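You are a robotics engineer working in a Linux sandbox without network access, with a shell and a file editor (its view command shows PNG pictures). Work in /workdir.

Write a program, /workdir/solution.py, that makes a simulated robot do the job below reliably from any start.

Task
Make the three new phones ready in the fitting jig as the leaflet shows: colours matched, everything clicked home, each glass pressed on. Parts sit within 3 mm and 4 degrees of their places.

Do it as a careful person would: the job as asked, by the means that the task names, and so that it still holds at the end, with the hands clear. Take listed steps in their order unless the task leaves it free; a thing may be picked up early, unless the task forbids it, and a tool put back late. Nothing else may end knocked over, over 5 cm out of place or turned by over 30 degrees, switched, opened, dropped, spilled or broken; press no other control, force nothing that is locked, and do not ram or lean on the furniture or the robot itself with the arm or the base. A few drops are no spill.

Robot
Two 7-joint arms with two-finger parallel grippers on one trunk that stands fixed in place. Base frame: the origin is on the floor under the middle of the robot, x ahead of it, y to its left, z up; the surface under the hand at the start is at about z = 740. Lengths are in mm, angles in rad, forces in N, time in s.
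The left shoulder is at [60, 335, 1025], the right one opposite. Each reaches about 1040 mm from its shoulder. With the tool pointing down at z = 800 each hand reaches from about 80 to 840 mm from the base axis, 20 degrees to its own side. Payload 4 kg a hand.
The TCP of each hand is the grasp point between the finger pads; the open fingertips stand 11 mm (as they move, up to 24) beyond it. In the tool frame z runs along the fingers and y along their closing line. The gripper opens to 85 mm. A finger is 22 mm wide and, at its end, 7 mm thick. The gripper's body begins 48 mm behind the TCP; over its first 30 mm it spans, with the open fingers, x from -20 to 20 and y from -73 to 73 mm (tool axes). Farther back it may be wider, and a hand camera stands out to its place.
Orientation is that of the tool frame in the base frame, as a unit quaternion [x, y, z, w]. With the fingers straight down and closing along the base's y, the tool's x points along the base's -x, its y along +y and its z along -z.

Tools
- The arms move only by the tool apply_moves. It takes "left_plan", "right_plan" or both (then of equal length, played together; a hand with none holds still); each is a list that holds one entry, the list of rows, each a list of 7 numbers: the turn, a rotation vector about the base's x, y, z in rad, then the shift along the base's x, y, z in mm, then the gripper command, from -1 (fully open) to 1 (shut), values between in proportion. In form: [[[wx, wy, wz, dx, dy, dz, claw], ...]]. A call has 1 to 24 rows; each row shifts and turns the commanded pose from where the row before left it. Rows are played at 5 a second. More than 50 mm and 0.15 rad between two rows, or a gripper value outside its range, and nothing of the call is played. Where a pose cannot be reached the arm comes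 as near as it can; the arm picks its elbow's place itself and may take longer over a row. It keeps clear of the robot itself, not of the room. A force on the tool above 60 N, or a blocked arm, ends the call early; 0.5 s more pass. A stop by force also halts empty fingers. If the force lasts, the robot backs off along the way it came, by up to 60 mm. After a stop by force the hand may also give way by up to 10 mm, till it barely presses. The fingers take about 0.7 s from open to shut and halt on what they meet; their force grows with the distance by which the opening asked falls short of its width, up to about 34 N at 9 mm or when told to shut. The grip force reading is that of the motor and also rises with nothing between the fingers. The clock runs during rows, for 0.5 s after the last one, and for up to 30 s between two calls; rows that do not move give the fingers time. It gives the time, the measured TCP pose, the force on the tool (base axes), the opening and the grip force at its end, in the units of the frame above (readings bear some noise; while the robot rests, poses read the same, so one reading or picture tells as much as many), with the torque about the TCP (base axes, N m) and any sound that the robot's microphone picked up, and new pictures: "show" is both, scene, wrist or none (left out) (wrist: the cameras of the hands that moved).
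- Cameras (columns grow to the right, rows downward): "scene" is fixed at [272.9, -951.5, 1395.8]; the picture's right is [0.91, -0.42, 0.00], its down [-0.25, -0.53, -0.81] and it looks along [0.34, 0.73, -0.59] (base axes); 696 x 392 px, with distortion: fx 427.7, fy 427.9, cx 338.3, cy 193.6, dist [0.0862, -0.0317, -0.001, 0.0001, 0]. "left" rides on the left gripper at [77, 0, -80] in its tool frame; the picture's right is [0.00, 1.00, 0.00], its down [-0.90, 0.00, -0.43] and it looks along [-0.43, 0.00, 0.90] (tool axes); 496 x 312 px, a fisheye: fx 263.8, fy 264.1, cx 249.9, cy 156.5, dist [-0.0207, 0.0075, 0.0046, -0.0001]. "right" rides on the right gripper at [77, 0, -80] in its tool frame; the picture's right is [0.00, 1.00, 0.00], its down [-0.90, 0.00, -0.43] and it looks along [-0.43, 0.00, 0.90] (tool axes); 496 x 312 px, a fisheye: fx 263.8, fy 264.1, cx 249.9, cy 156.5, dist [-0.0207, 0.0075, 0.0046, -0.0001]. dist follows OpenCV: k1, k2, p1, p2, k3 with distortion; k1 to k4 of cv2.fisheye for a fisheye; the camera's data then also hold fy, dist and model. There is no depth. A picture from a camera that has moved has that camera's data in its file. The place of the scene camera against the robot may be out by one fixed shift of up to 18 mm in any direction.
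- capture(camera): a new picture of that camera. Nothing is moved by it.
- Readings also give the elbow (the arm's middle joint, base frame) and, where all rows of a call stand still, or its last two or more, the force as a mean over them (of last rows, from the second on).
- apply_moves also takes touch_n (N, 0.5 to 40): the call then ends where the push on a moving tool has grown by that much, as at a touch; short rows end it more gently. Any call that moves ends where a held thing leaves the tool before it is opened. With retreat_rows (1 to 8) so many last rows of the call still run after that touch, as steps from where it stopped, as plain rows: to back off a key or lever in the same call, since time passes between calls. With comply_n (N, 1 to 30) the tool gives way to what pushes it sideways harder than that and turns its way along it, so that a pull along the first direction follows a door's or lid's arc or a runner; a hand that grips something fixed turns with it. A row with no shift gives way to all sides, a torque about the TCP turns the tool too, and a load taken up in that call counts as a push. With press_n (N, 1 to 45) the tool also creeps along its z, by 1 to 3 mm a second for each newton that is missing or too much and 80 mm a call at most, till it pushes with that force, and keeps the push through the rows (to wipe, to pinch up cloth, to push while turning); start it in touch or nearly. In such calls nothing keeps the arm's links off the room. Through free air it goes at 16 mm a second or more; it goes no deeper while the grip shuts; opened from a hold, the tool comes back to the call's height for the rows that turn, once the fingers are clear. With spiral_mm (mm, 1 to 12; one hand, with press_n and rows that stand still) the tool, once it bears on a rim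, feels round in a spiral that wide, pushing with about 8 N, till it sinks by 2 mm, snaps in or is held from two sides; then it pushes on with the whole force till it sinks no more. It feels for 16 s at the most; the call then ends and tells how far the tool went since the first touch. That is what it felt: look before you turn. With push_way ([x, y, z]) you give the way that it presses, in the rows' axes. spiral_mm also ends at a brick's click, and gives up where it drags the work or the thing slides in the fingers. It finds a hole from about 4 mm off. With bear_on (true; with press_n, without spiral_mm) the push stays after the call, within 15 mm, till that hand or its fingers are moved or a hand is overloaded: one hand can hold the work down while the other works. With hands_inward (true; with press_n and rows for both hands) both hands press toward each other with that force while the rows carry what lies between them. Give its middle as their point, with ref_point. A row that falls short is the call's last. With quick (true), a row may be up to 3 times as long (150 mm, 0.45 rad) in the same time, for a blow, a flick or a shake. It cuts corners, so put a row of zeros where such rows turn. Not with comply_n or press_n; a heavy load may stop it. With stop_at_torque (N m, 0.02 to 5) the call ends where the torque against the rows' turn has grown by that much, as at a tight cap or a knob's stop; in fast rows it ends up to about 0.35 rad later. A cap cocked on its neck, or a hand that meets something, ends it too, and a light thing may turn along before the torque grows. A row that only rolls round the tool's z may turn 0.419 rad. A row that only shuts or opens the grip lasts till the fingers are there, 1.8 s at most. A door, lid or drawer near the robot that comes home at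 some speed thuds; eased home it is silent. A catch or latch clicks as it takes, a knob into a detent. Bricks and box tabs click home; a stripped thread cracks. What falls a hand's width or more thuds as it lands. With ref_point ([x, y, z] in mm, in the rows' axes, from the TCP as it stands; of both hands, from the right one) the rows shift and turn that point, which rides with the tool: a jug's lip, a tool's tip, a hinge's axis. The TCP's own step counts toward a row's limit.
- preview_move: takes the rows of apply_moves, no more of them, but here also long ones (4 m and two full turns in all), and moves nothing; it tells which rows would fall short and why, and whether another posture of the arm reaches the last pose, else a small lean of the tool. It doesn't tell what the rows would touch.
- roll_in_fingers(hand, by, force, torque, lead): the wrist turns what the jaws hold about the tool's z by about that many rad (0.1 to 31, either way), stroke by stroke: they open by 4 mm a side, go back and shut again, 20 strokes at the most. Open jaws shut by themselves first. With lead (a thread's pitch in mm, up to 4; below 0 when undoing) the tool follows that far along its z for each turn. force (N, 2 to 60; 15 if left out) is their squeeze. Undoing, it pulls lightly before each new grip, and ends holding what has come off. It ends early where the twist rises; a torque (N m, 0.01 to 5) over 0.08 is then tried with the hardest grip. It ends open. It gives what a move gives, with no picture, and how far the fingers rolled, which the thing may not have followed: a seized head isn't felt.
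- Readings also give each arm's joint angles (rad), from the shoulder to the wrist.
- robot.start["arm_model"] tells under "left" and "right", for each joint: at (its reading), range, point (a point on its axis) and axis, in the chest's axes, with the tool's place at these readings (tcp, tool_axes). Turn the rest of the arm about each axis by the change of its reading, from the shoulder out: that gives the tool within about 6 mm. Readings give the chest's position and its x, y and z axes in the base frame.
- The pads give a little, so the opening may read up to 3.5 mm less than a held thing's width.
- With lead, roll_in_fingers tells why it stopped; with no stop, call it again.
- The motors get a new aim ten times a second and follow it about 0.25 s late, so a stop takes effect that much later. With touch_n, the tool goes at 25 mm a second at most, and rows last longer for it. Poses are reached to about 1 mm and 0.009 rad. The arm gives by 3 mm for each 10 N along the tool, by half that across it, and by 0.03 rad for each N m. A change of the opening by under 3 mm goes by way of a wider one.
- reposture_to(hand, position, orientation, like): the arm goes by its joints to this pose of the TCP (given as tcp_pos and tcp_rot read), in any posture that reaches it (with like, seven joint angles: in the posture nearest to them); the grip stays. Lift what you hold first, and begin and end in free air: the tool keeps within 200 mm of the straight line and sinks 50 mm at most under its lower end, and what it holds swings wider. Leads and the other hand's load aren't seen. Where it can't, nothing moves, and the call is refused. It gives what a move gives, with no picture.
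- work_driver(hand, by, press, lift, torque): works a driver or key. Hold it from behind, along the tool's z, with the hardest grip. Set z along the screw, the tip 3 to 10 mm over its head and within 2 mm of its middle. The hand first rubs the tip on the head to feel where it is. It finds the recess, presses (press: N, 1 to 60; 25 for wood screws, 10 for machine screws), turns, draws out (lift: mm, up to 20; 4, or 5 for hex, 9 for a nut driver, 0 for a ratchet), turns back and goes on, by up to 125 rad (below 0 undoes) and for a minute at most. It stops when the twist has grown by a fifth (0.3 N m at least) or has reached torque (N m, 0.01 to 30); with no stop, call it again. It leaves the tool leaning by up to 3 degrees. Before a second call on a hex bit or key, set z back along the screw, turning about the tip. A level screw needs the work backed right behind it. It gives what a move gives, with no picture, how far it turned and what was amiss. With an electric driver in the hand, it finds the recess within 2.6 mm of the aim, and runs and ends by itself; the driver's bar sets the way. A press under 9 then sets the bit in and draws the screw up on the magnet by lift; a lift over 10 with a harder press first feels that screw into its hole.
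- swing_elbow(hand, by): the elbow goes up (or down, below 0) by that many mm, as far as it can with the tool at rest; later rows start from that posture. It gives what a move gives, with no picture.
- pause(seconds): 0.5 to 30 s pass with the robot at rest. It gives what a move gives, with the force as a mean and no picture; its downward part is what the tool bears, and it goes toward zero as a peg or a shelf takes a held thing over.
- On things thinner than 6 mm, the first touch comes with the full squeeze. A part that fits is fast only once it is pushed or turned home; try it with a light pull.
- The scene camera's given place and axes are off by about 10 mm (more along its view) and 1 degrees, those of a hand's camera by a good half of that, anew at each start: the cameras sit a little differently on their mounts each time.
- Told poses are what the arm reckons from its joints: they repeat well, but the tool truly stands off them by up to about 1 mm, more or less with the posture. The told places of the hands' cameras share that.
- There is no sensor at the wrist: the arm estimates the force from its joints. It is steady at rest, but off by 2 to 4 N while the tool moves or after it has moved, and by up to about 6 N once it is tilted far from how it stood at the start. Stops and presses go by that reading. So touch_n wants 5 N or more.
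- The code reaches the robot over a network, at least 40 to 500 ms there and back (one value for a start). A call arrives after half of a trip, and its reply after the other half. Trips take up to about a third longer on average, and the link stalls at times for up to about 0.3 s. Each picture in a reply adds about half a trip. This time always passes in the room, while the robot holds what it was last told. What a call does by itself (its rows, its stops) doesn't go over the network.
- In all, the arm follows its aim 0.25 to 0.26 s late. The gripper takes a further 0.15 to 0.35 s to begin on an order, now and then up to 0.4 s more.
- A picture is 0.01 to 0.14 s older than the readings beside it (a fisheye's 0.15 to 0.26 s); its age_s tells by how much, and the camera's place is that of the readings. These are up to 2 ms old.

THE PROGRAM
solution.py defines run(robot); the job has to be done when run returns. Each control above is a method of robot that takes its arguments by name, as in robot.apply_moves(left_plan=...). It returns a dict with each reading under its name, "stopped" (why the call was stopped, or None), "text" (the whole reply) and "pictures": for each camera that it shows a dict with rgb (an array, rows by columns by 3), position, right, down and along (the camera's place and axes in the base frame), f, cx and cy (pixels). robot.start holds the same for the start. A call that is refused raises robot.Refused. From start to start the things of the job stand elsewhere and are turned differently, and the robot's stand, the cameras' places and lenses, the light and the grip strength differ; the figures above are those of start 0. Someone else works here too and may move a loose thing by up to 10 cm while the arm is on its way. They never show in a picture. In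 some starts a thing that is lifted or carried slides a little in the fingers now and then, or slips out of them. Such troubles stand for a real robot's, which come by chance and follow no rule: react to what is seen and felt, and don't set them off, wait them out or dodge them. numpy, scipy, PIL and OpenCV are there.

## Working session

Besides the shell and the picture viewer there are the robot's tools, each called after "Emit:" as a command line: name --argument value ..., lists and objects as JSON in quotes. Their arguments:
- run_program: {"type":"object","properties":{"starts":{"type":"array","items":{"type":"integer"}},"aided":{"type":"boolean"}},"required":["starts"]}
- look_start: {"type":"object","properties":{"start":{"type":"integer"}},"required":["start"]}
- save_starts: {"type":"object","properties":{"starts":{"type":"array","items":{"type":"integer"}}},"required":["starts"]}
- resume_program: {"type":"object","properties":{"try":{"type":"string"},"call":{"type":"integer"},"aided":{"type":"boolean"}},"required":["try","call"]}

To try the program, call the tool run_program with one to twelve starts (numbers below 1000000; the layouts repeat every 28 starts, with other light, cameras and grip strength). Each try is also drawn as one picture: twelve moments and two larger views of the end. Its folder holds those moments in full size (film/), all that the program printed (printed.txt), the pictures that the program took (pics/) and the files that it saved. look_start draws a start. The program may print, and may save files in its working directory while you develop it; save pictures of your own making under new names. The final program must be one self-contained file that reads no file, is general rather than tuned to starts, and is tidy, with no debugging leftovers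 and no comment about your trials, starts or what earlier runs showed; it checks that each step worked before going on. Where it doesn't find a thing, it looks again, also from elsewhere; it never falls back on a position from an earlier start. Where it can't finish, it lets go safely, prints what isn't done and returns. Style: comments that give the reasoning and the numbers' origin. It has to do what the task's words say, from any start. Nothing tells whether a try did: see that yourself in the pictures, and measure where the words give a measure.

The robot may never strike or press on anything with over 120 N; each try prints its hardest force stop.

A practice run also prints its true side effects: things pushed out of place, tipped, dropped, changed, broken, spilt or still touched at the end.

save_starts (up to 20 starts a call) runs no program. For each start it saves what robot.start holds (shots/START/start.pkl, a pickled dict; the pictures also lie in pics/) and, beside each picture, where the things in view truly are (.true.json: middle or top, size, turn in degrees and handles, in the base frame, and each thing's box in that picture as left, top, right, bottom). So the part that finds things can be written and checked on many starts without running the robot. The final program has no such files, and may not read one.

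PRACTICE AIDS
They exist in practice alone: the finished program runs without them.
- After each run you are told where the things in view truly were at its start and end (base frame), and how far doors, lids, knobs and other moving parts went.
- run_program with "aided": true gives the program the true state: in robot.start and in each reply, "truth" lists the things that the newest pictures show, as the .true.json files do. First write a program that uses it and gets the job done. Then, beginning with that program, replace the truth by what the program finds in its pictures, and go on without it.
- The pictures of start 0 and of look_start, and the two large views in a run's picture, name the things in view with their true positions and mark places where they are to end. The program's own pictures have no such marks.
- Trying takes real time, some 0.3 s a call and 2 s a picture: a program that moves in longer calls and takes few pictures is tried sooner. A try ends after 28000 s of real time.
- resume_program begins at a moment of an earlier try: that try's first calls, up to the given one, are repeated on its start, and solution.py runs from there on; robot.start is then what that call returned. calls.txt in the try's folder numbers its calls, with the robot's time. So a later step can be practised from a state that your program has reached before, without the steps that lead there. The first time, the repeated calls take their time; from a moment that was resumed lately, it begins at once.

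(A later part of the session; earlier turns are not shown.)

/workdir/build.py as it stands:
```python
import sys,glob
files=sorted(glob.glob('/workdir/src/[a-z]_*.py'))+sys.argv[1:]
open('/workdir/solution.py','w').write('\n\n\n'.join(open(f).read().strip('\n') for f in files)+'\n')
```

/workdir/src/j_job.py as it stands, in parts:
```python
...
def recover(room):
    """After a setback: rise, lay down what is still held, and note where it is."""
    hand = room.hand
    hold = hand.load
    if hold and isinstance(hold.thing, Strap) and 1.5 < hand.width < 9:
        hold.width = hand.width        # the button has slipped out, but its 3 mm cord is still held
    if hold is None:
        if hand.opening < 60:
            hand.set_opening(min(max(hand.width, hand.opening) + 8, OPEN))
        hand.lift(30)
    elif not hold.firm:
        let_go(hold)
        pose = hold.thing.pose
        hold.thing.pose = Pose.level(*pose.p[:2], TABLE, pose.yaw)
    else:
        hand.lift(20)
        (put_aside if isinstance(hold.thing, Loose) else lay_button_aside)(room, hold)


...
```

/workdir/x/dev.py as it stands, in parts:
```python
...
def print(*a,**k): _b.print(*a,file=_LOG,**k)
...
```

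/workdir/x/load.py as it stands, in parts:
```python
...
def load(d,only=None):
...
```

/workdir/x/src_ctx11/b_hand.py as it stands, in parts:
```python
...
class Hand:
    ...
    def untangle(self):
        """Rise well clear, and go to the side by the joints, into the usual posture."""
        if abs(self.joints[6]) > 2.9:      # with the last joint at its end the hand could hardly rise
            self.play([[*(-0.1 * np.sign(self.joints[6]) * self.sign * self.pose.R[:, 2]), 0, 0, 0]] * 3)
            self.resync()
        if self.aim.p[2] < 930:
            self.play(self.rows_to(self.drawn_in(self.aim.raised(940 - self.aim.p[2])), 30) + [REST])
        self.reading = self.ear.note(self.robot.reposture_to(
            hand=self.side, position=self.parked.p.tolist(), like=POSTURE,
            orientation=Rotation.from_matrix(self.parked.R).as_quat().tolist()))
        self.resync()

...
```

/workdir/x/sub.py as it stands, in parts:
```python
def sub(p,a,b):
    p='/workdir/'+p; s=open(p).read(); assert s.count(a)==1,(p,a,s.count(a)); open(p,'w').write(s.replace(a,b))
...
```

```bash
cd /workdir && cat src/f_buttons.py
```

```text
# ---------------------------------------------------------------- the strap buttons
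# A button is a cylinder, 14 wide and 14 high, on a pin 6 long; its strap, a loop of 4 mm
# cord, leaves it 10 under the top. Its frame lies in the cylinder's middle, with z toward
# the top and x toward the strap.

BUTTON_RADIUS, BUTTON_HALF, PIN, PIN_RADIUS = 7.0, 7.0, 6.0, 2.3
BEARINGS = 12                          # directions that edges are sorted into


def edge_maps(view):
    """For each direction, how clearly an edge across it runs through each pixel (0 to 1).

    Any change of colour or shade counts, as a button may lie in a case of its own colour.
    """
    log = cv2.GaussianBlur(np.log(view.rgb), (0, 0), 0.7)
    du, dv = (cv2.Sobel(log, -1, *order, ksize=3) / 8 for order in ((1, 0), (0, 1)))
    angles = np.arange(BEARINGS) * np.pi / BEARINGS
    across = np.array([np.linalg.norm(np.cos(a) * du + np.sin(a) * dv, axis=2) for a in angles], np.float32)
    strongest = across.max(0)
    grain = 2.5 * np.median(strongest[view.clear > 0]) + 0.01
    scale = cv2.dilate(strongest, np.ones((3, 3))) + grain
    return np.maximum(across - 0.7 * np.roll(across, BEARINGS // 2, 0), 0) / scale


def hides(button, eye, points):
    """Whether a button's cylinder lies between the points and the eye; with -eye, behind them."""
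    way = unit(eye - points)[..., None, :] * np.arange(1.0, 30, 1.5)[:, None]
    x, y, z = np.moveaxis(button.local(points[..., None, :] + way), -1, 0)
    return ((np.hypot(x, y) < BUTTON_RADIUS) & (abs(z) < BUTTON_HALF)).any(-1)


class ButtonView:
    """Scores guesses of a button's pose against one picture."""

    def __init__(self, view, colour):
        # Glare can wash a button's top out and shift its hue toward that of the light.
        saturation, hue = view.chroma
        washed = (ramp(view.rgb.max(2), 0.9, 1.1) * ramp(saturation, 0.08, 0.16) * ramp(saturation, 0.55, 0.4)
                  * ramp(abs(wrap(hue - HUES[colour][0])), 0.9, 0.7))
        self.view, self.colour = view, np.maximum(view.feature(colour), washed)
        self.edges = np.concatenate(edge_maps(view))    # stacked, so that one look-up serves all
        # How deep each pixel lies within the colour; the pin's speck on a button's foot is filled in.
        filled = (cv2.blur(self.colour, (3, 3)) > 0.3).astype(np.uint8)
        _, labels, stats, _ = cv2.connectedComponentsWithStats(1 - filled)
        filled[(stats[:, 2:4].max(1) < 20)[labels]] = 1
        self.depth = cv2.distanceTransform(filled, cv2.DIST_L2, 3)

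    def lens(self, centres):
        """Pixels of the centres, pixels per mm round them, and unit vectors to the camera."""
        uv = self.view.project(centres[:, None] + np.vstack([np.zeros(3), np.eye(3)]))
        return uv[:, 0], uv[:, 1:] - uv[:, :1], unit(self.view.camera.p - centres)

    def edge_at(self, uv, tangent):
        bearing = np.round((np.arctan2(tangent[..., 1], tangent[..., 0]) / np.pi + 0.5) * BEARINGS) % BEARINGS
        rows = len(self.colour)
        return sample(self.edges, np.stack([uv[..., 0], uv[..., 1].clip(0, rows - 1) + rows * bearing], -1))

    def blob(self, centres):
        """Whether the picture shows each centre, and how well it is ringed by edges; -1 where
        the colour doesn't fill a disc round it, as on a bare cord."""
        uv, slopes, _ = self.lens(centres)
        scale = np.linalg.norm(slopes, axis=(1, 2)) / np.sqrt(2)
        angles = np.arange(16) * np.pi / 8
        ring = np.stack([np.cos(angles), np.sin(angles)], 1)
        ringed = np.max([self.edge_at(uv[:, None] + radius * scale[:, None, None] * ring, ring[:, ::-1] * [-1, 1])
                         for radius in (7.0, 8.0, 9.0, 10.0)], 0).mean(1)
        return sample(self.view.clear, uv) > 0.99, np.where(sample(self.depth, uv) > 3.2 * scale, ringed, -1)

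    def score(self, centres, axes):
        """How much of each cylinder's outline and rim is seen, less what speaks against it."""
        uv, slopes, to_eye = self.lens(centres)
        facing = (axes * to_eye).sum(1, keepdims=True)
        near = axes * np.where(facing < 0, -1, 1)       # toward the end whose face is seen
        side = unit(np.cross(near, to_eye) + 1e-6)
        front = np.cross(side, near)
        a, s, f = (np.einsum("ni,nij->nj", vector, slopes)[:, None] for vector in (near, side, front))
        uv = uv[:, None]

        def rim(angles, end, radius=BUTTON_RADIUS):
            cos, sin = np.cos(angles)[:, None], np.sin(angles)[:, None]
            return uv + end * a + radius * (cos * f + sin * s), cos * s - sin * f

        steps = np.linspace(-5, 5, 5)[:, None]
        parts = [rim((np.arange(20) + 0.5) * np.pi / 10, BUTTON_HALF),
                 rim((np.arange(10) - 4.5) * np.pi / 10, -BUTTON_HALF),
                 *((uv + steps * a + way * BUTTON_RADIUS * s, a + 0 * steps) for way in (1, -1))]
        points, tangents = (np.concatenate(column, 1) for column in zip(*parts))
        # Each point counts by the length of edge that it stands for.
        lengths = np.linalg.norm(tangents, axis=2) * np.r_[[BUTTON_RADIUS * np.pi / 10] * 30, [2.5] * 10]
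        weights = lengths * (sample(self.view.clear, points) > 0.99)
        outline = (self.edge_at(points, tangents) * weights).sum(1) / np.maximum(weights.sum(1), 0.7 * lengths.sum(1))
        ring = np.arange(8) * np.pi / 4
        inside = np.concatenate([rim(ring, end, 5.0)[0] for end in (5.5, -5.5)], 1)
        foreign = ((1 - sample(self.colour, inside)) * sample(self.view.clear, inside)).mean(1)
        outside = np.concatenate([rim(ring[:5] - np.pi / 2 + (end > 0) * np.pi, end, 9.5)[0] for end in (8.5, -8.5)], 1)
        apart = ((1 - sample(self.colour, outside)) * sample(self.view.clear, outside)).mean(1)
        return outline - 0.5 * foreign + 0.12 * apart

    def pin(self, button):
        """How much speaks for a pin at the foot of that pose, or, below 0, against it.

        The pin is bare metal, light or dark by turns; it has an outline, and lacks the colour.
        """
        axis, eye = button.R[:, 2], self.view.camera.p
        side = PIN_RADIUS * unit(np.cross(axis, eye - button.p))
        stem = button.p - (BUTTON_HALF + np.linspace(1, PIN - 0.5, 6))[:, None] * axis
        uv = self.view.project(np.array([stem, stem + side, stem - side, stem + axis]))
        shown = ~hides(button, eye, stem) * sample(self.view.clear, uv[0])
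        outline = np.mean([self.edge_at(edge, uv[3] - uv[0]) for edge in uv[1:3]], 0)
        before_face = hides(button, 2 * button.p - eye, stem)
        return np.mean(shown * (outline - 0.25 + before_face * (0.5 - sample(self.colour, uv[0]))))


def joint_score(scorers, centres, axes):
    """The mean score over the pictures; one that doesn't show the place counts for a third."""
    seen = sum(sample(scorer.view.clear, scorer.view.project(centres)) for scorer in scorers)
    return sum(scorer.score(centres, axes) for scorer in scorers) / (seen + (len(scorers) - seen) / 3)


def axes_to_try():
    """Directions about 17 degrees apart, from upright to level."""
    return np.array([np.cos(tilt) * Z + np.sin(tilt) * heading(2 * np.pi * k / count)
                     for tilt, count in zip(np.linspace(0.01, np.pi / 2, 6), (1, 6, 12, 17, 20, 21))
                     for k in range(count)])


def polish_button(scorers, centre, axis):
    """Climb to the best score in ever smaller steps. Gives score, centre and axis."""
    moves = np.array(list(product((0, -1, 1), repeat=5)), float)
    for step in (1.0, 1.0, 0.6, 0.6, 0.35, 0.35, 0.2):
        first = unit(np.cross(axis, X + 0.3 * Y + 0.1 * Z))
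        centres = centre + step * moves[:, :3]
        axes = unit(axis + 0.13 * step * moves[:, 3:] @ np.array([first, np.cross(axis, first)]))
        scores = joint_score(scorers, centres, axes)
        scores -= 0.05 * np.maximum(TABLE + BUTTON_RADIUS - 1 - centres[:, 2], 0)    # not into the table
        centre, axis = centres[scores.argmax()], axes[scores.argmax()]
    return scores.max(), centre, axis


def button_frame(scorers, centre, axis):
    """Tell the top from the pin's end, and find the side on which the strap leaves."""
    ring = np.array([heading(a) for a in np.arange(24) * np.pi / 12])

    def reading(axis):
        frame = Pose(centre, turn(swing(Z, axis)))
        # A cord must show in all pictures; where the button is in line with it, that tells little.
        root = frame.place([radius * ring - 3 * Z for radius in (9.0, 10.5, 12.0)])
        pixels = [scorer.view.project(root) for scorer in scorers]
        cord = np.min([np.maximum(sample(scorer.colour, uv), 1 - sample(scorer.view.clear, uv))
                       for scorer, uv in zip(scorers, pixels)], 0).mean(0)
        eyes = [scorer.view.camera.p for scorer in scorers]
        hidden = np.mean([hides(frame, eye, root) | hides(frame, 2 * centre - eye, root) for eye in eyes], 0).mean(0)
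        cord = np.convolve(np.tile(cord * (1 - 0.7 * hidden), 3), np.hanning(5) / 2, "same")[24:48]
        strap = frame.R @ ring[cord.argmax()]
        pin = np.mean([scorer.pin(frame) for scorer in scorers]) + 0.05 * axis[2]
        pin -= 0.1 * max(TABLE - 2 - frame.place(-(BUTTON_HALF + PIN) * Z)[2], 0)    # not into the table
        return Pose(centre, np.column_stack([strap, np.cross(axis, strap), axis])), pin + 0.15 * cord.max()

    return likeliest([reading(axis), reading(-axis)])[0]


def find_button(views, colour, near, reach, avoid=()):
    """The pose of the button of that colour within `reach` of a point, and its score.

    It is not looked for at the points in `avoid`, such as a case's eyelet, which looks alike.
    """
    scorers = [ButtonView(view, colour) for view in views]
    level = level_grid([*near[:2], 0], reach, reach, 1.5).reshape(-1, 3)
    centres = np.concatenate([level + z * Z for z in np.arange(TABLE + 7, TABLE + 42, 2.0)])
    for point in avoid:
        centres = centres[np.linalg.norm(centres - point, axis=1) > 9]
    # Cheap tests first: the colour in every picture, then edges all round.
    pixels = [view.project(centres) for view in views]
    seen = np.array([sample(view.clear, uv) > 0.99 for view, uv in zip(views, pixels)])
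    coloured = np.array([sample(scorer.depth, uv) > 0.5 for scorer, uv in zip(scorers, pixels)])
    centres = centres[(coloured | ~seen).all(0) & (seen.sum(0) >= 2)]
    if len(centres) == 0:
        return None, 0.0
    seen, ringed = map(np.array, zip(*(scorer.blob(centres) for scorer in scorers)))
    centres = centres[np.argsort(-(ringed * seen).sum(0) / (seen.sum(0) + 1.5))[:500]]
    axes = axes_to_try()
    pairs = np.repeat(centres, len(axes), 0), np.tile(axes, (len(centres), 1))
    scores = np.concatenate([joint_score(scorers, pairs[0][some], pairs[1][some])
                             for some in np.array_split(np.arange(len(pairs[0])), 20)])
    tries = []
    for _ in range(6):
        best = scores.argmax()
        tries.append(polish_button(scorers, pairs[0][best], pairs[1][best]))
        alike = (np.linalg.norm(pairs[0] - pairs[0][best], axis=1) < 5) & (abs(pairs[1] @ pairs[1][best]) > 0.85)
        scores[alike] = -9
    score, centre, axis = max(tries, key=lambda found: found[0])
    return button_frame(scorers, centre, axis), score
```

```bash
cd /workdir && python3 - <<'EOF'
exec(open('x/sub.py').read())
sub('src/j_job.py',"but its 3 mm cord is still held","but its cord is still held")
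EOF
grep -l CRASH runs/02[6-9]*/log.txt runs/03*/log.txt; python3 build.py; python3 -m pyflakes solution.py 2>&1 | head; python3 -c "import solution"; awk 'length>120{print FILENAME": "FNR}' solution.py; grep -nE "open\(|pickle|truth|start [0-9]|trial|earlier run|debug|TODO" solution.py; wc -l solution.py; cp solution.py x/final_a.py
```

```text
python3.13: No module named pyflakes
2503 solution.py
```

Emit:
run_program --starts '[1009,1010,1011,1012,1013,1016,1017,1018]'

```text
start 1009: the program ran to its end; ended at 1183 s after 561 calls; force stops 0; side effects: none; picture: runs/033_start1009/film.png
truly, at the start (base frame, mm): compact case middle [604.0, 136.0, 743.0], turned -86.0 degrees; screen glass middle [768.0, -279.0, 757.0], turned -94.0 degrees; compact case middle [558.0, 355.0, 743.0], turned -103.0 degrees; screen glass middle [762.0, -359.0, 757.0], turned -94.0 degrees; compact case middle [568.0, 233.0, 743.0], turned -81.0 degrees; screen glass middle [753.0, -482.0, 757.0], turned 136.0 degrees; compact phone middle [762.0, 323.0, 755.0], turned -90.0 degrees; front bumper middle [503.0, -258.0, 754.0], turned -111.0 degrees; strap button middle [785.0, -192.0, 750.0], turned -46.0 degrees; compact phone middle [762.0, 235.0, 755.0], turned -90.0 degrees; front bumper middle [471.0, -342.0, 754.0], turned -111.0 degrees; strap button middle [719.0, -98.0, 747.0], turned 153.0 degrees; compact phone middle [762.0, 147.0, 755.0], turned -90.0 degrees; front bumper middle [440.0, -426.0, 754.0], turned -111.0 degrees; strap button middle [510.0, 43.0, 750.0], turned -129.0 degrees; phone rest middle [762.0, 235.0, 745.0], turned -90.0 degrees
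truly, at the end (base frame, mm): compact case middle [630.0, 35.0, 755.0], turned -91.0 degrees; screen glass middle [624.0, 35.0, 771.0], turned 90.0 degrees; compact case middle [629.0, -65.0, 755.0], turned -90.0 degrees; screen glass middle [622.0, -65.0, 771.0], turned 90.0 degrees; compact case middle [630.0, -165.0, 755.0], turned -90.0 degrees; screen glass middle [624.0, -165.0, 771.0], turned 90.0 degrees; compact phone middle [623.0, -165.0, 758.0], turned -89.0 degrees; front bumper middle [623.0, 35.0, 762.0], turned -90.0 degrees; strap button middle [695.0, 46.0, 763.0], turned -78.0 degrees; compact phone middle [622.0, -65.0, 758.0], turned -90.0 degrees; front bumper middle [622.0, -65.0, 762.0], turned -90.0 degrees; strap button middle [694.0, -53.0, 763.0], turned -91.0 degrees; compact phone middle [623.0, 35.0, 758.0], turned -91.0 degrees; front bumper middle [623.0, -165.0, 762.0], turned 90.0 degrees; strap button middle [695.0, -153.0, 763.0], turned -88.0 degrees; bumper rest middle [471.0, -342.0, 745.0], turned -111.0 degrees
All three phones are ready.

start 1010: the program ran to its end; ended at 940 s after 550 calls; force stops 0; side effects: none; picture: runs/033_start1010/film.png
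truly, at the start (base frame, mm): compact case middle [554.0, 193.0, 743.0], turned -88.0 degrees; screen glass middle [710.0, -250.0, 757.0], turned -88.0 degrees; compact case middle [549.0, 406.0, 743.0], turned -73.0 degrees; screen glass middle [767.0, -465.0, 755.0], turned 137.0 degrees; compact case middle [522.0, 295.0, 743.0], turned -86.0 degrees; screen glass middle [608.0, -522.0, 749.0], turned -71.0 degrees; compact phone middle [712.0, 373.0, 755.0], turned -90.0 degrees; front bumper middle [564.0, -232.0, 754.0], turned -90.0 degrees; strap button middle [454.0, 113.0, 750.0], turned 71.0 degrees; compact phone middle [712.0, 285.0, 755.0], turned -90.0 degrees; front bumper middle [564.0, -322.0, 754.0], turned -90.0 degrees; strap button middle [670.0, -128.0, 750.0], turned -49.0 degrees; compact phone middle [712.0, 197.0, 755.0], turned -90.0 degrees; front bumper middle [564.0, -412.0, 754.0], turned -90.0 degrees; strap button middle [667.0, 127.0, 750.0], turned 37.0 degrees; strap holder middle [694.0, -15.0, 745.0], turned -90.0 degrees
truly, at the end (base frame, mm): compact case middle [579.0, 85.0, 755.0], turned -90.0 degrees; screen glass middle [571.0, 85.0, 771.0], turned 90.0 degrees; compact case middle [580.0, -15.0, 755.0], turned -90.0 degrees; screen glass middle [572.0, -16.0, 771.0], turned 89.0 degrees; compact case middle [580.0, -115.0, 755.0], turned -91.0 degrees; screen glass middle [573.0, -116.0, 771.0], turned 90.0 degrees; compact phone middle [572.0, -115.0, 758.0], turned -90.0 degrees; front bumper middle [571.0, 85.0, 762.0], turned 90.0 degrees; strap button middle [643.0, 97.0, 763.0], turned -80.0 degrees; compact phone middle [572.0, -15.0, 758.0], turned -90.0 degrees; front bumper middle [572.0, -15.0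, 762.0], turned 90.0 degrees; strap button middle [644.0, -4.0, 763.0], turned -94.0 degrees; compact phone middle [571.0, 85.0, 758.0], turned -90.0 degrees; front bumper middle [572.0, -115.0, 762.0], turned 90.0 degrees; strap button middle [644.0, -104.0, 763.0], turned -80.0 degrees; bumper rest middle [564.0, -322.0, 745.0], turned -90.0 degrees
All three phones are ready.

start 1011: the program ran to its end; ended at 1142 s after 659 calls; force stops 0; side effects: none; picture: runs/033_start1011/film.png
truly, at the start (base frame, mm): compact case middle [554.0, 293.0, 743.0], turned -88.0 degrees; screen glass middle [690.0, -144.0, 757.0], turned -178.0 degrees; compact case middle [544.0, 520.0, 743.0], turned -87.0 degrees; screen glass middle [720.0, -397.0, 749.0], turned -67.0 degrees; compact case middle [491.0, 424.0, 743.0], turned -94.0 degrees; screen glass middle [696.0, -280.0, 757.0], turned 67.0 degrees; compact phone middle [711.0, 481.0, 755.0], turned -87.0 degrees; front bumper middle [528.0, -149.0, 754.0], turned -110.0 degrees; strap button middle [769.0, 94.0, 750.0], turned 150.0 degrees; compact phone middle [716.0, 393.0, 755.0], turned -87.0 degrees; front bumper middle [496.0, -233.0, 754.0], turned -110.0 degrees; strap button middle [434.0, 175.0, 747.0], turned -48.0 degrees; compact phone middle [721.0, 306.0, 755.0], turned -87.0 degrees; front bumper middle [465.0, -317.0, 754.0], turned -110.0 degrees; strap button middle [668.0, -8.0, 750.0], turned 110.0 degrees; hand strap middle [668.0, 26.0, 750.0]
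truly, at the end (base frame, mm): compact case middle [579.0, 185.0, 755.0], turned -90.0 degrees; screen glass middle [572.0, 185.0, 771.0], turned 90.0 degrees; compact case middle [580.0, 85.0, 755.0], turned -90.0 degrees; screen glass middle [571.0, -14.0, 771.0], turned 90.0 degrees; compact case middle [578.0, -15.0, 755.0], turned -90.0 degrees; screen glass middle [571.0, 85.0, 771.0], turned 90.0 degrees; compact phone middle [571.0, -15.0, 758.0], turned -90.0 degrees; front bumper middle [572.0, 185.0, 762.0], turned -90.0 degrees; strap button middle [644.0, 197.0, 763.0], turned -75.0 degrees; compact phone middle [572.0, 85.0, 758.0], turned -90.0 degrees; front bumper middle [572.0, 85.0, 762.0], turned -90.0 degrees; strap button middle [644.0, 97.0, 763.0], turned -100.0 degrees; compact phone middle [572.0, 185.0, 758.0], turned -90.0 degrees; front bumper middle [571.0, -15.0, 762.0], turned -90.0 degrees; strap button middle [643.0, -3.0, 763.0], turned -69.0 degrees; phone rest middle [716.0, 393.0, 745.0], turned -87.0 degrees
Setback: the green case has moved.
All three phones are ready.

start 1012: the program ran to its end; ended at 2341 s after 1326 calls; force stops 0; side effects: none; picture: runs/033_start1012/film.png
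truly, at the start (base frame, mm): compact case middle [545.0, 199.0, 743.0], turned -83.0 degrees; screen glass middle [769.0, -238.0, 757.0], turned -92.0 degrees; compact case middle [556.0, 380.0, 743.0], turned -88.0 degrees; screen glass middle [766.0, -318.0, 757.0], turned -92.0 degrees; compact case middle [585.0, 297.0, 743.0], turned -89.0 degrees; screen glass middle [818.0, -442.0, 757.0], turned 36.0 degrees; compact phone middle [772.0, 362.0, 755.0], turned -95.0 degrees; front bumper middle [571.0, -256.0, 754.0], turned -83.0 degrees; strap button middle [518.0, 169.0, 752.0], turned -56.0 degrees; compact phone middle [763.0, 274.0, 755.0], turned -95.0 degrees; front bumper middle [582.0, -345.0, 754.0], turned -83.0 degrees; strap button middle [528.0, -155.0, 748.0], turned -17.0 degrees; compact phone middle [755.0, 187.0, 755.0], turned -95.0 degrees; front bumper middle [592.0, -434.0, 754.0], turned -83.0 degrees; strap button middle [710.0, -16.0, 756.0], turned 42.0 degrees; hand strap middle [559.0, 198.0, 746.0]
truly, at the end (base frame, mm): compact case middle [628.0, 85.0, 755.0], turned -90.0 degrees; screen glass middle [620.0, 85.0, 771.0], turned -90.0 degrees; compact case middle [629.0, -15.0, 755.0], turned -90.0 degrees; screen glass middle [620.0, -14.0, 771.0], turned 89.0 degrees; compact case middle [629.0, -115.0, 755.0], turned -90.0 degrees; screen glass middle [621.0, -114.0, 771.0], turned 90.0 degrees; compact phone middle [622.0, -115.0, 758.0], turned -90.0 degrees; front bumper middle [621.0, 85.0, 762.0], turned 90.0 degrees; strap button middle [693.0, 97.0, 763.0], turned -92.0 degrees; compact phone middle [621.0, -15.0, 758.0], turned -90.0 degrees; front bumper middle [622.0, -19.0, 763.0], turned 91.0 degrees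; strap button middle [693.0, -3.0, 763.0], turned -128.0 degrees; compact phone middle [621.0, 85.0, 758.0], turned -90.0 degrees; front bumper middle [622.0, -115.0, 762.0], turned -90.0 degrees; strap button middle [693.0, -103.0, 763.0], turned -79.0 degrees; bumper rest middle [582.0, -345.0, 745.0], turned -83.0 degrees
Setback: the fingers missed the blue strap.
Setback: the left hand was stopped on its way (stopped in row 7 (left hand): the held thing left the tool; the commanded pose is now the measured one).
Setback: the left hand was stopped on its way (stopped in row 9 (left hand): the held thing left the tool; the commanded pose is now the measured one).
Setback: the blue strap's button had to be set upright first.
Setback: the blue strap's button did not click home.
Setback: the blue strap's button did not click home.
Setback: the pin of the blue strap's button found no hole.
Not done: the glass of the blue bay is not fitted.
Not done: a part was heard to come off, and did not click home again.

start 1013: the program ran to its end; ended at 1251 s after 638 calls; force stops 0; side effects: none; picture: runs/033_start1013/film.png
truly, at the start (base frame, mm): compact case middle [604.0, 193.0, 743.0], turned -88.0 degrees; screen glass middle [742.0, -199.0, 757.0], turned 84.0 degrees; compact case middle [524.0, 414.0, 743.0], turned -59.0 degrees; screen glass middle [844.0, -361.0, 754.0], turned -162.0 degrees; compact case middle [586.0, 300.0, 743.0], turned -92.0 degrees; screen glass middle [758.0, -489.0, 749.0], turned -78.0 degrees; compact phone middle [756.0, 409.0, 755.0], turned -90.0 degrees; front bumper middle [551.0, -232.0, 754.0], turned -113.0 degrees; strap button middle [640.0, 161.0, 751.0], turned -142.0 degrees; compact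 phone middle [756.0, 321.0, 755.0], turned -90.0 degrees; front bumper middle [517.0, -315.0, 754.0], turned -113.0 degrees; strap button middle [509.0, 15.0, 750.0], turned 122.0 degrees; compact phone middle [755.0, 233.0, 755.0], turned -90.0 degrees; front bumper middle [482.0, -399.0, 754.0], turned -113.0 degrees; strap button middle [526.0, -106.0, 747.0], turned 53.0 degrees; hand strap middle [492.0, -145.0, 743.0]
truly, at the end (base frame, mm): compact case middle [630.0, 85.0, 755.0], turned -89.0 degrees; screen glass middle [622.0, 85.0, 771.0], turned 91.0 degrees; compact case middle [629.0, -15.0, 755.0], turned -90.0 degrees; screen glass middle [621.0, -15.0, 771.0], turned -91.0 degrees; compact case middle [629.0, -115.0, 755.0], turned -90.0 degrees; screen glass middle [622.0, -115.0, 771.0], turned -90.0 degrees; compact phone middle [622.0, -115.0, 758.0], turned -90.0 degrees; front bumper middle [622.0, 85.0, 762.0], turned -89.0 degrees; strap button middle [694.0, 98.0, 763.0], turned -79.0 degrees; compact phone middle [621.0, -15.0, 758.0], turned -90.0 degrees; front bumper middle [621.0, -15.0, 762.0], turned -90.0 degrees; strap button middle [693.0, -4.0, 763.0], turned -104.0 degrees; compact phone middle [622.0, 85.0, 758.0], turned -90.0 degrees; front bumper middle [622.0, -115.0, 762.0], turned -90.0 degrees; strap button middle [694.0, -103.0, 763.0], turned -78.0 degrees; bumper rest middle [517.0, -315.0, 745.0], turned -113.0 degrees
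Setback: the left hand was stopped on its way (stopped in row 7 (left hand): the held thing left the tool; the commanded pose is now the measured one).
Setback: the left hand was stopped on its way (stopped in row 3 (left hand): the held thing left the tool; the commanded pose is now the measured one).
Setback: the left hand was stopped on its way (stopped in row 7 (left hand): the held thing left the tool; the commanded pose is now the measured one).
All three phones are ready.

start 1016: the program ran to its end; ended at 972 s after 558 calls; force stops 0; side effects: none; picture: runs/033_start1016/film.png
truly, at the start (base frame, mm): compact case middle [559.0, 205.0, 743.0], turned -88.0 degrees; screen glass middle [704.0, -202.0, 757.0], turned 94.0 degrees; compact case middle [552.0, 415.0, 743.0], turned -81.0 degrees; screen glass middle [679.0, -432.0, 757.0], turned 164.0 degrees; compact case middle [458.0, 306.0, 743.0], turned -105.0 degrees; screen glass middle [793.0, -437.0, 755.0], turned -99.0 degrees; compact phone middle [712.0, 373.0, 755.0], turned -90.0 degrees; front bumper middle [550.0, -255.0, 754.0], turned -95.0 degrees; strap button middle [667.0, 33.0, 750.0], turned -167.0 degrees; compact phone middle [712.0, 285.0, 755.0], turned -90.0 degrees; front bumper middle [543.0, -344.0, 754.0], turned -95.0 degrees; strap button middle [765.0, -72.0, 747.0], turned -112.0 degrees; compact phone middle [712.0, 197.0, 755.0], turned -90.0 degrees; front bumper middle [536.0, -434.0, 754.0], turned -95.0 degrees; strap button middle [377.0, 118.0, 750.0], turned 24.0 degrees; phone rest middle [712.0, 285.0, 745.0], turned -90.0 degrees
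truly, at the end (base frame, mm): compact case middle [580.0, 85.0, 755.0], turned -90.0 degrees; screen glass middle [572.0, 86.0, 771.0], turned 90.0 degrees; compact case middle [578.0, -15.0, 755.0], turned -90.0 degrees; screen glass middle [571.0, -16.0, 771.0], turned 90.0 degrees; compact case middle [580.0, -114.0, 755.0], turned -90.0 degrees; screen glass middle [573.0, -115.0, 771.0], turned 90.0 degrees; compact phone middle [573.0, -114.0, 758.0], turned -90.0 degrees; front bumper middle [573.0, 85.0, 762.0], turned 90.0 degrees; strap button middle [645.0, 98.0, 763.0], turned -75.0 degrees; compact phone middle [571.0, -15.0, 758.0], turned -90.0 degrees; front bumper middle [571.0, -15.0, 762.0], turned 90.0 degrees; strap button middle [643.0, -3.0, 763.0], turned -65.0 degrees; compact phone middle [573.0, 85.0, 758.0], turned -90.0 degrees; front bumper middle [573.0, -114.0, 762.0], turned 90.0 degrees; strap button middle [645.0, -102.0, 763.0], turned -79.0 degrees; bumper rest middle [543.0, -344.0, 745.0], turned -95.0 degrees
All three phones are ready.

start 1017: the program ran to its end; ended at 950 s after 568 calls; force stops 0; side effects: none; picture: runs/033_start1017/film.png
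truly, at the start (base frame, mm): compact case middle [554.0, 193.0, 743.0], turned -88.0 degrees; screen glass middle [700.0, -190.0, 758.0], turned -163.0 degrees; compact case middle [492.0, 375.0, 743.0], turned -91.0 degrees; screen glass middle [708.0, -478.0, 749.0], turned 90.0 degrees; compact case middle [562.0, 280.0, 743.0], turned -87.0 degrees; screen glass middle [730.0, -342.0, 757.0], turned 86.0 degrees; compact phone middle [710.0, 413.0, 755.0], turned -89.0 degrees; front bumper middle [501.0, -254.0, 754.0], turned -110.0 degrees; strap button middle [421.0, -148.0, 750.0], turned 21.0 degrees; compact phone middle [712.0, 325.0, 755.0], turned -89.0 degrees; front bumper middle [470.0, -339.0, 754.0], turned -110.0 degrees; strap button middle [452.0, 45.0, 750.0], turned -160.0 degrees; compact phone middle [713.0, 237.0, 755.0], turned -89.0 degrees; front bumper middle [440.0, -424.0, 754.0], turned -110.0 degrees; strap button middle [416.0, 150.0, 750.0], turned 15.0 degrees; hand strap middle [492.0, 16.0, 754.0]
truly, at the end (base frame, mm): compact case middle [579.0, 85.0, 755.0], turned -90.0 degrees; screen glass middle [571.0, 84.0, 771.0], turned 90.0 degrees; compact case middle [579.0, -15.0, 755.0], turned -90.0 degrees; screen glass middle [573.0, -115.0, 771.0], turned -91.0 degrees; compact case middle [580.0, -115.0, 755.0], turned -91.0 degrees; screen glass middle [572.0, -16.0, 771.0], turned -91.0 degrees; compact phone middle [573.0, -115.0, 758.0], turned -91.0 degrees; front bumper middle [571.0, 85.0, 762.0], turned -90.0 degrees; strap button middle [643.0, 96.0, 763.0], turned -84.0 degrees; compact phone middle [572.0, -15.0, 758.0], turned -90.0 degrees; front bumper middle [572.0, -15.0, 762.0], turned -90.0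 degrees; strap button middle [644.0, -3.0, 763.0], turned -102.0 degrees; compact phone middle [571.0, 85.0, 758.0], turned -90.0 degrees; front bumper middle [573.0, -115.0, 762.0], turned 90.0 degrees; strap button middle [645.0, -104.0, 763.0], turned -75.0 degrees; bumper rest middle [470.0, -339.0, 745.0], turned -110.0 degrees
Setback: the pink case has moved.
All three phones are ready.

start 1018: the program ran to its end; ended at 1023 s after 604 calls; force stops 0; side effects: none; picture: runs/033_start1018/film.png
truly, at the start (base frame, mm): compact case middle [587.0, 103.0, 743.0], turned -93.0 degrees; screen glass middle [752.0, -343.0, 757.0], turned -87.0 degrees; compact case middle [610.0, 326.0, 743.0], turned -89.0 degrees; screen glass middle [756.0, -423.0, 757.0], turned -87.0 degrees; compact case middle [577.0, 215.0, 743.0], turned -72.0 degrees; screen glass middle [838.0, -535.0, 756.0], turned 87.0 degrees; compact phone middle [771.0, 278.0, 755.0], turned -89.0 degrees; front bumper middle [594.0, -356.0, 754.0], turned -99.0 degrees; strap button middle [810.0, -275.0, 750.0], turned 54.0 degrees; compact phone middle [771.0, 190.0, 755.0], turned -89.0 degrees; front bumper middle [580.0, -445.0, 754.0], turned -99.0 degrees; strap button middle [527.0, -153.0, 750.0], turned -53.0 degrees; compact phone middle [772.0, 102.0, 755.0], turned -89.0 degrees; front bumper middle [566.0, -534.0, 754.0], turned -99.0 degrees; strap button middle [532.0, 120.0, 749.0], turned -24.0 degrees; hand strap middle [572.0, 123.0, 747.0]
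truly, at the end (base frame, mm): compact case middle [629.0, -15.0, 755.0], turned -90.0 degrees; screen glass middle [622.0, -15.0, 771.0], turned 89.0 degrees; compact case middle [630.0, -115.0, 755.0], turned -90.0 degrees; screen glass middle [622.0, -115.0, 771.0], turned 89.0 degrees; compact case middle [629.0, -215.0, 755.0], turned -90.0 degrees; screen glass middle [621.0, -215.0, 771.0], turned -90.0 degrees; compact phone middle [621.0, -215.0, 758.0], turned -90.0 degrees; front bumper middle [622.0, -15.0, 762.0], turned 90.0 degrees; strap button middle [694.0, -3.0, 763.0], turned -96.0 degrees; compact phone middle [622.0, -115.0, 758.0], turned -90.0 degrees; front bumper middle [622.0, -115.0, 762.0], turned 90.0 degrees; strap button middle [694.0, -103.0, 763.0], turned -83.0 degrees; compact phone middle [622.0, -15.0, 758.0], turned -91.0 degrees; front bumper middle [621.0, -215.0, 762.0], turned 90.0 degrees; strap button middle [693.0, -203.0, 763.0], turned -87.0 degrees; bumper rest middle [580.0, -445.0, 745.0], turned -99.0 degrees
Setback: the left hand was stopped on its way (stopped in row 9 (left hand): the held thing left the tool; the commanded pose is now the measured one).
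Setback: no hand can take the phone to its bay in one go.
All three phones are ready.
```

```bash
cd /workdir; ls runs/033_start1012 runs/033_start1012/pics | head -12; ls runs/033_start1012/pics | wc -l; head -5 runs/033_start1012/calls.txt | cut -c1-200; grep -n -iE "pop|snap|thud" runs/033_start1012/calls.txt | cut -c1-200 | head -30; cat runs/033_start1012/printed.txt
```

```text
runs/033_start1012:
calls.txt
film
film.png
pics
printed.txt
solution.py

runs/033_start1012/pics:
000_left.json
000_left.png
000_right.json
510
1 2.7 s reposture_to
2 6.4 s reposture_to
3 10.0 s apply_moves
4 10.1 s capture
5 12.2 s apply_moves
Setback: the fingers missed the blue strap.
Setback: the left hand was stopped on its way (stopped in row 7 (left hand): the held thing left the tool; the commanded pose is now the measured one).
Setback: the left hand was stopped on its way (stopped in row 9 (left hand): the held thing left the tool; the commanded pose is now the measured one).
Setback: the blue strap's button had to be set upright first.
Setback: the blue strap's button did not click home.
Setback: the blue strap's button did not click home.
Setback: the pin of the blue strap's button found no hole.
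Not done: the glass of the blue bay is not fitted.
Not done: a part was heard to come off, and did not click home again.
```

View /workdir/runs/033_start1012/film.png

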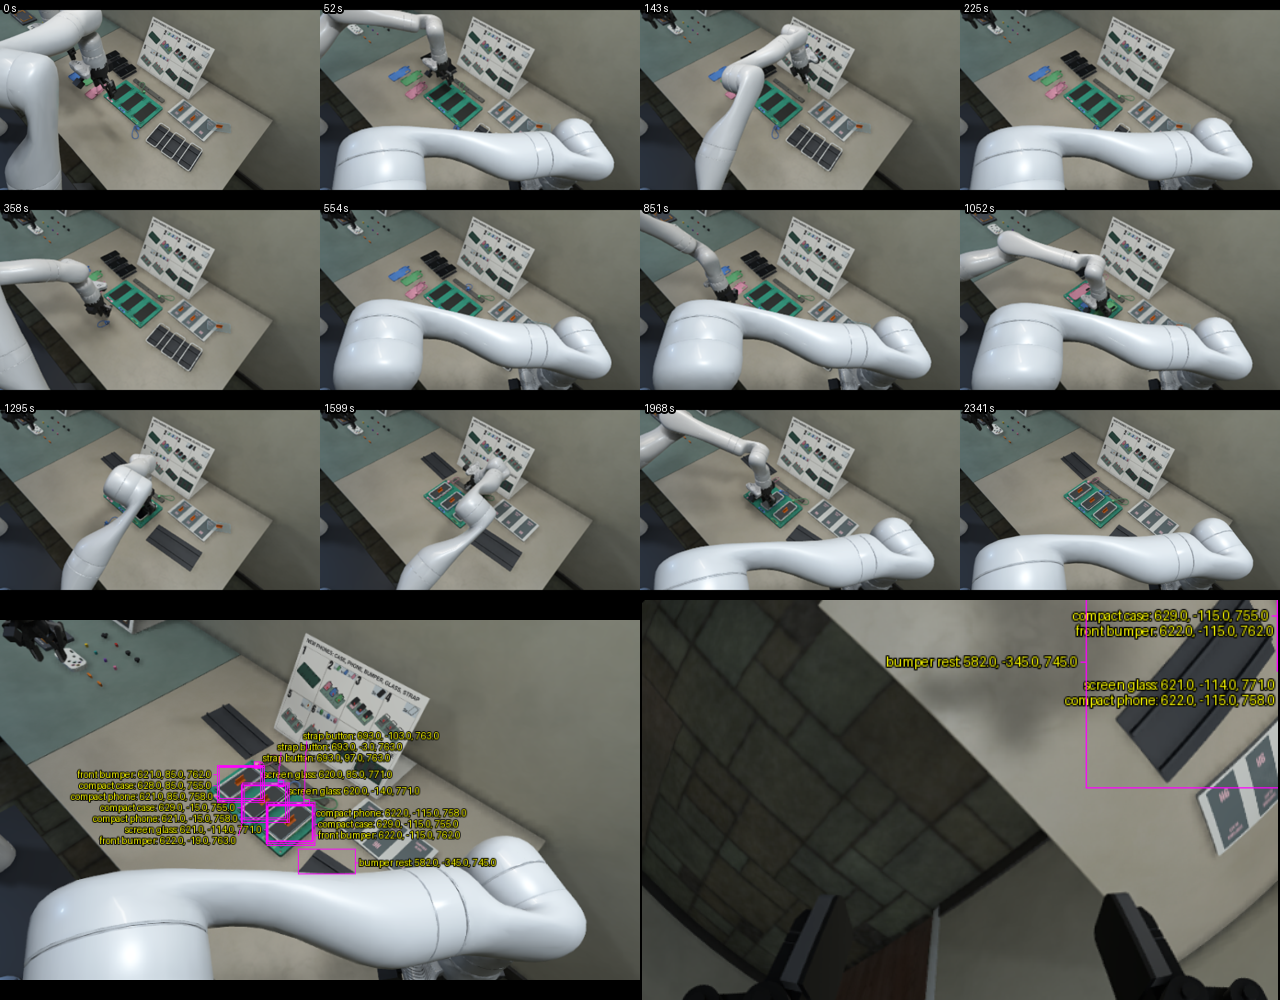

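```bash
cd /workdir && cat > t39.py <<'EOF'
import glob,json,sys,numpy as np,cv2,re
d=sys.argv[1]; t0,t1=float(sys.argv[2]),float(sys.argv[3]); step=int(sys.argv[4]) if len(sys.argv)>4 else 1
T=[(int(l.split()[0]),float(l.split()[1])) for l in open(d+'/calls.txt') if 'capture' in l]
F=[f for f in sorted(glob.glob(d+'/pics/*.png')) if not f.split('/')[-1].startswith('000')]
print(len(T),len(F))
sel=[(c,t,f) for (c,t),f in zip(T,F) if t0<=t<=t1]
for c,t,f in sel:
    j=json.load(open(f[:-3]+'json')); print(c,t,f.split('/')[-1],np.round(j['position']).tolist(),end=' | ')
ims=[]
for c,t,f in sel[::step]:
    im=np.ascontiguousarray(cv2.imread(f)[::-1,::-1]); im=np.clip(im*(125/np.median(im)),0,255).astype(np.uint8)
    im=cv2.resize(im,None,fx=0.64,fy=0.64,interpolation=cv2.INTER_AREA)
    cv2.putText(im,f"{f.split('/')[-1][:5]} c{c} {t:.0f}s",(4,14),0,0.5,(0,255,255),1); ims.append(im)
cols=5; h,w=ims[0].shape[:2]; M=np.zeros(((len(ims)+cols-1)//cols*h,cols*w,3),np.uint8)
for k,i in enumerate(ims): M[k//cols*h:k//cols*h+h,k%cols*w:k%cols*w+w]=i
cv2.imwrite('v/m.png',M)
EOF
python3 t39.py runs/033_start1012 1570 2341 3
```

```text
252 252
861 1570.3 668_left.png [687.0, 370.0, 861.0] | 863 1572.0 674_left.png [537.0, -114.0, 866.0] | 865 1573.4 682_left.png [535.0, -112.0, 887.0] | 869 1587.1 687_right.png [654.0, -245.0, 911.0] | 883 1612.9 689_right.png [619.0, -309.0, 920.0] | 885 1614.5 692_right.png [655.0, -245.0, 853.0] | 887 1615.9 699_right.png [539.0, 86.0, 865.0] | 891 1621.7 705_right.png [542.0, 86.0, 897.0] | 893 1623.4 709_right.png [658.0, -335.0, 914.0] | 895 1624.8 711_right.png [616.0, -279.0, 920.0] | 899 1638.5 714_right.png [658.0, -335.0, 856.0] | 923 1680.9 721_right.png [544.0, -14.0, 870.0] | 925 1682.7 728_right.png [548.0, -14.0, 898.0] | 927 1684.0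 733_right.png [518.0, -444.0, 914.0] | 931 1689.8 737_right.png [542.0, -377.0, 919.0] | 933 1691.4 742_right.png [518.0, -445.0, 857.0] | 935 1692.8 750_right.png [545.0, -114.0, 870.0] | 939 1703.9 757_right.png [544.0, -114.0, 899.0] | 974 1763.3 760_right.png [685.0, -234.0, 921.0] | 976 1765.0 763_right.png [685.0, -232.0, 875.0] | 978 1766.4 769_right.png [537.0, 86.0, 929.0] | 982 1772.3 775_right.png [537.0, 86.0, 906.0] | 984 1774.1 784_right.png [538.0, 83.0, 916.0] | 986 1775.5 788_right.png [833.0, -318.0, 932.0] | 990 1790.6 791_right.png [835.0, -318.0, 885.0] | 1009 1827.9 799_right.png [552.0, -13.0, 940.0] | 1011 1829.6 805_right.png [553.0, -14.0, 920.0] | 1013 1831.0 813_right.png [544.0, -15.0, 902.0] | 1016 1835.4 816_right.png [751.0, -370.0, 910.0] | 1018 1837.2 819_right.png [756.0, -368.0, 865.0] | 1020 1838.5 825_right.png [519.0, -113.0, 910.0] | 1024 1849.7 831_right.png [518.0, -114.0, 892.0] | 1039 1876.4 840_right.png [543.0, -115.0, 926.0] | 1041 1878.0 845_left.png [669.0, 146.0, 897.0] | 1043 1879.3 847_left.png [659.0, 20.0, 897.0] | 1070 1926.1 849_left.png [696.0, 87.0, 897.0] | 1072 1928.5 852_left.png [660.0, 52.0, 874.0] | 1074 1930.6 865_left.png [644.0, 163.0, 897.0] | 1084 1947.3 867_left.png [632.0, 37.0, 897.0] | 1110 1984.3 869_left.png [665.0, 107.0, 897.0] | 1112 1986.1 872_left.png [389.0, 46.0, 897.0] | 1114 1987.5 874_left.png [388.0, -86.0, 897.0] | 1117 1992.0 876_left.png [433.0, -20.0, 897.0] | 1121 2001.9 880_left.png [435.0, 95.0, 844.0] | 1124 2005.2 892_left.png [412.0, 48.0, 896.0] | 1126 2006.9 894_left.png [413.0, -82.0, 898.0] | 1128 2008.3 896_left.png [455.0, -17.0, 896.0] | 1132 2022.4 899_left.png [414.0, 66.0, 897.0] | 1173 2096.9 901_left.png [415.0, -65.0, 896.0] | 1175 2098.5 903_left.png [459.0, 1.0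, 897.0] | 1177 2099.9 906_left.png [380.0, 43.0, 860.0] | 1181 2114.2 920_left.png [390.0, 46.0, 896.0] | 1196 2143.1 922_left.png [389.0, -86.0, 897.0] | 1198 2144.8 924_left.png [433.0, -19.0, 897.0] | 1200 2146.4 928_right.png [537.0, 16.0, 853.0] | 1228 2193.3 943_right.png [647.0, 30.0, 895.0] | 1230 2195.0 945_right.png [672.0, -87.0, 897.0] | 1232 2196.4 947_right.png [679.0, -38.0, 897.0] | 1242 2212.5 951_right.png [645.0, 30.0, 896.0] | 1267 2249.0 953_right.png [672.0, -88.0, 895.0] | 1269 2251.4 955_right.png [679.0, -36.0, 896.0] | 1271 2253.5 959_right.png [743.0, -76.0, 887.0] | 1281 2270.4 983_right.png [610.0, 47.0, 895.0] | 1283 2272.0 985_right.png [631.0, -72.0, 896.0] | 1311 2317.6 988_right.png [655.0, -17.0, 895.0] | 1313 2319.4 992_right.png [612.0, 49.0, 894.0] | 1315 2320.9 994_right.png [632.0, -71.0, 897.0] | 1325 2337.1 996_right.png [655.0, -15.0, 896.0] | 
```

View /workdir/v/m.png

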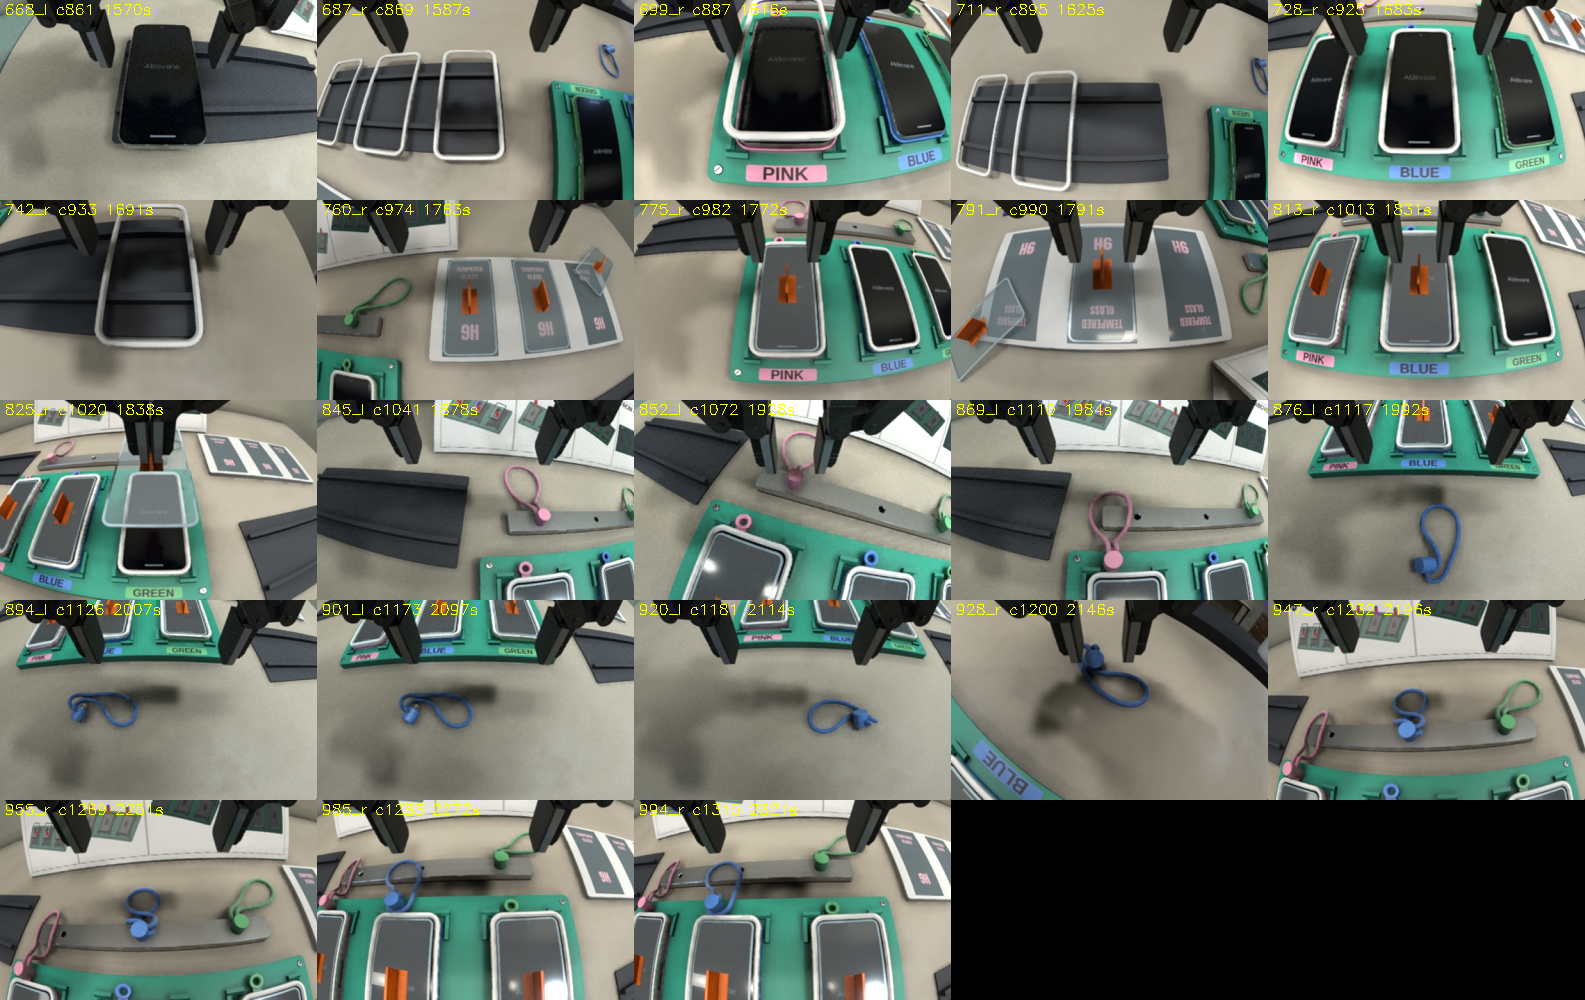

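```bash
cd /workdir && python3 - <<'EOF'
s=open('t39.py').read()
s=s.replace("F=[f for f in sorted(glob.glob(d+'/pics/*.png'))","F=[f for f in sorted(glob.glob(d+'/pics/*.png'),key=lambda f:int(f.split('/')[-1].split('_')[0]))")
s=s.replace("print(c,t,f.split('/')[-1],np.round(j['position']).tolist(),end=' | ')","print(c,t,f.split('/')[-1][:6],end=' | ')")
open('t39.py','w').write(s)
EOF
python3 t39.py runs/033_start1012 1700 2341 1
```

```text
252 252
939 1703.9 1000_r | 974 1763.3 1035_r | 976 1765.0 1037_r | 978 1766.4 1039_r | 982 1772.3 1043_r | 984 1774.1 1046_r | 986 1775.5 1048_r | 990 1790.6 1052_r | 1009 1827.9 1071_r | 1011 1829.6 1073_r | 1013 1831.0 1075_r | 1016 1835.4 1078_r | 1018 1837.2 1080_r | 1020 1838.5 1082_r | 1024 1849.7 1086_r | 1039 1876.4 1102_r | 1041 1878.0 1104_r | 1043 1879.3 1106_r | 1070 1926.1 1133_l | 1072 1928.5 1135_l | 1074 1930.6 1137_l | 1084 1947.3 1147_l | 1110 1984.3 1174_l | 1112 1986.1 1176_l | 1114 1987.5 1178_l | 1117 1992.0 1181_l | 1121 2001.9 1185_r | 1124 2005.2 1188_r | 1126 2006.9 1190_r | 1128 2008.3 1192_r | 1132 2022.4 1196_r | 1173 2096.9 1238_r | 1175 2098.5 1240_r | 1177 2099.9 1242_r | 1181 2114.2 1246_r | 1196 2143.1 1261_r | 1198 2144.8 1263_r | 1200 2146.4 1265_r | 1228 2193.3 1294_l | 1230 2195.0 1296_l | 1232 2196.4 1298_l | 1242 2212.5 1308_l | 1267 2249.0 1333_l | 1269 2251.4 1335_l | 1271 2253.5 1337_l | 1281 2270.4 1347_l | 1283 2272.0 1349_l | 1311 2317.6 1378_r | 1313 2319.4 1380_r | 1315 2320.9 1382_r | 1325 2337.1 1392_r | 
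```

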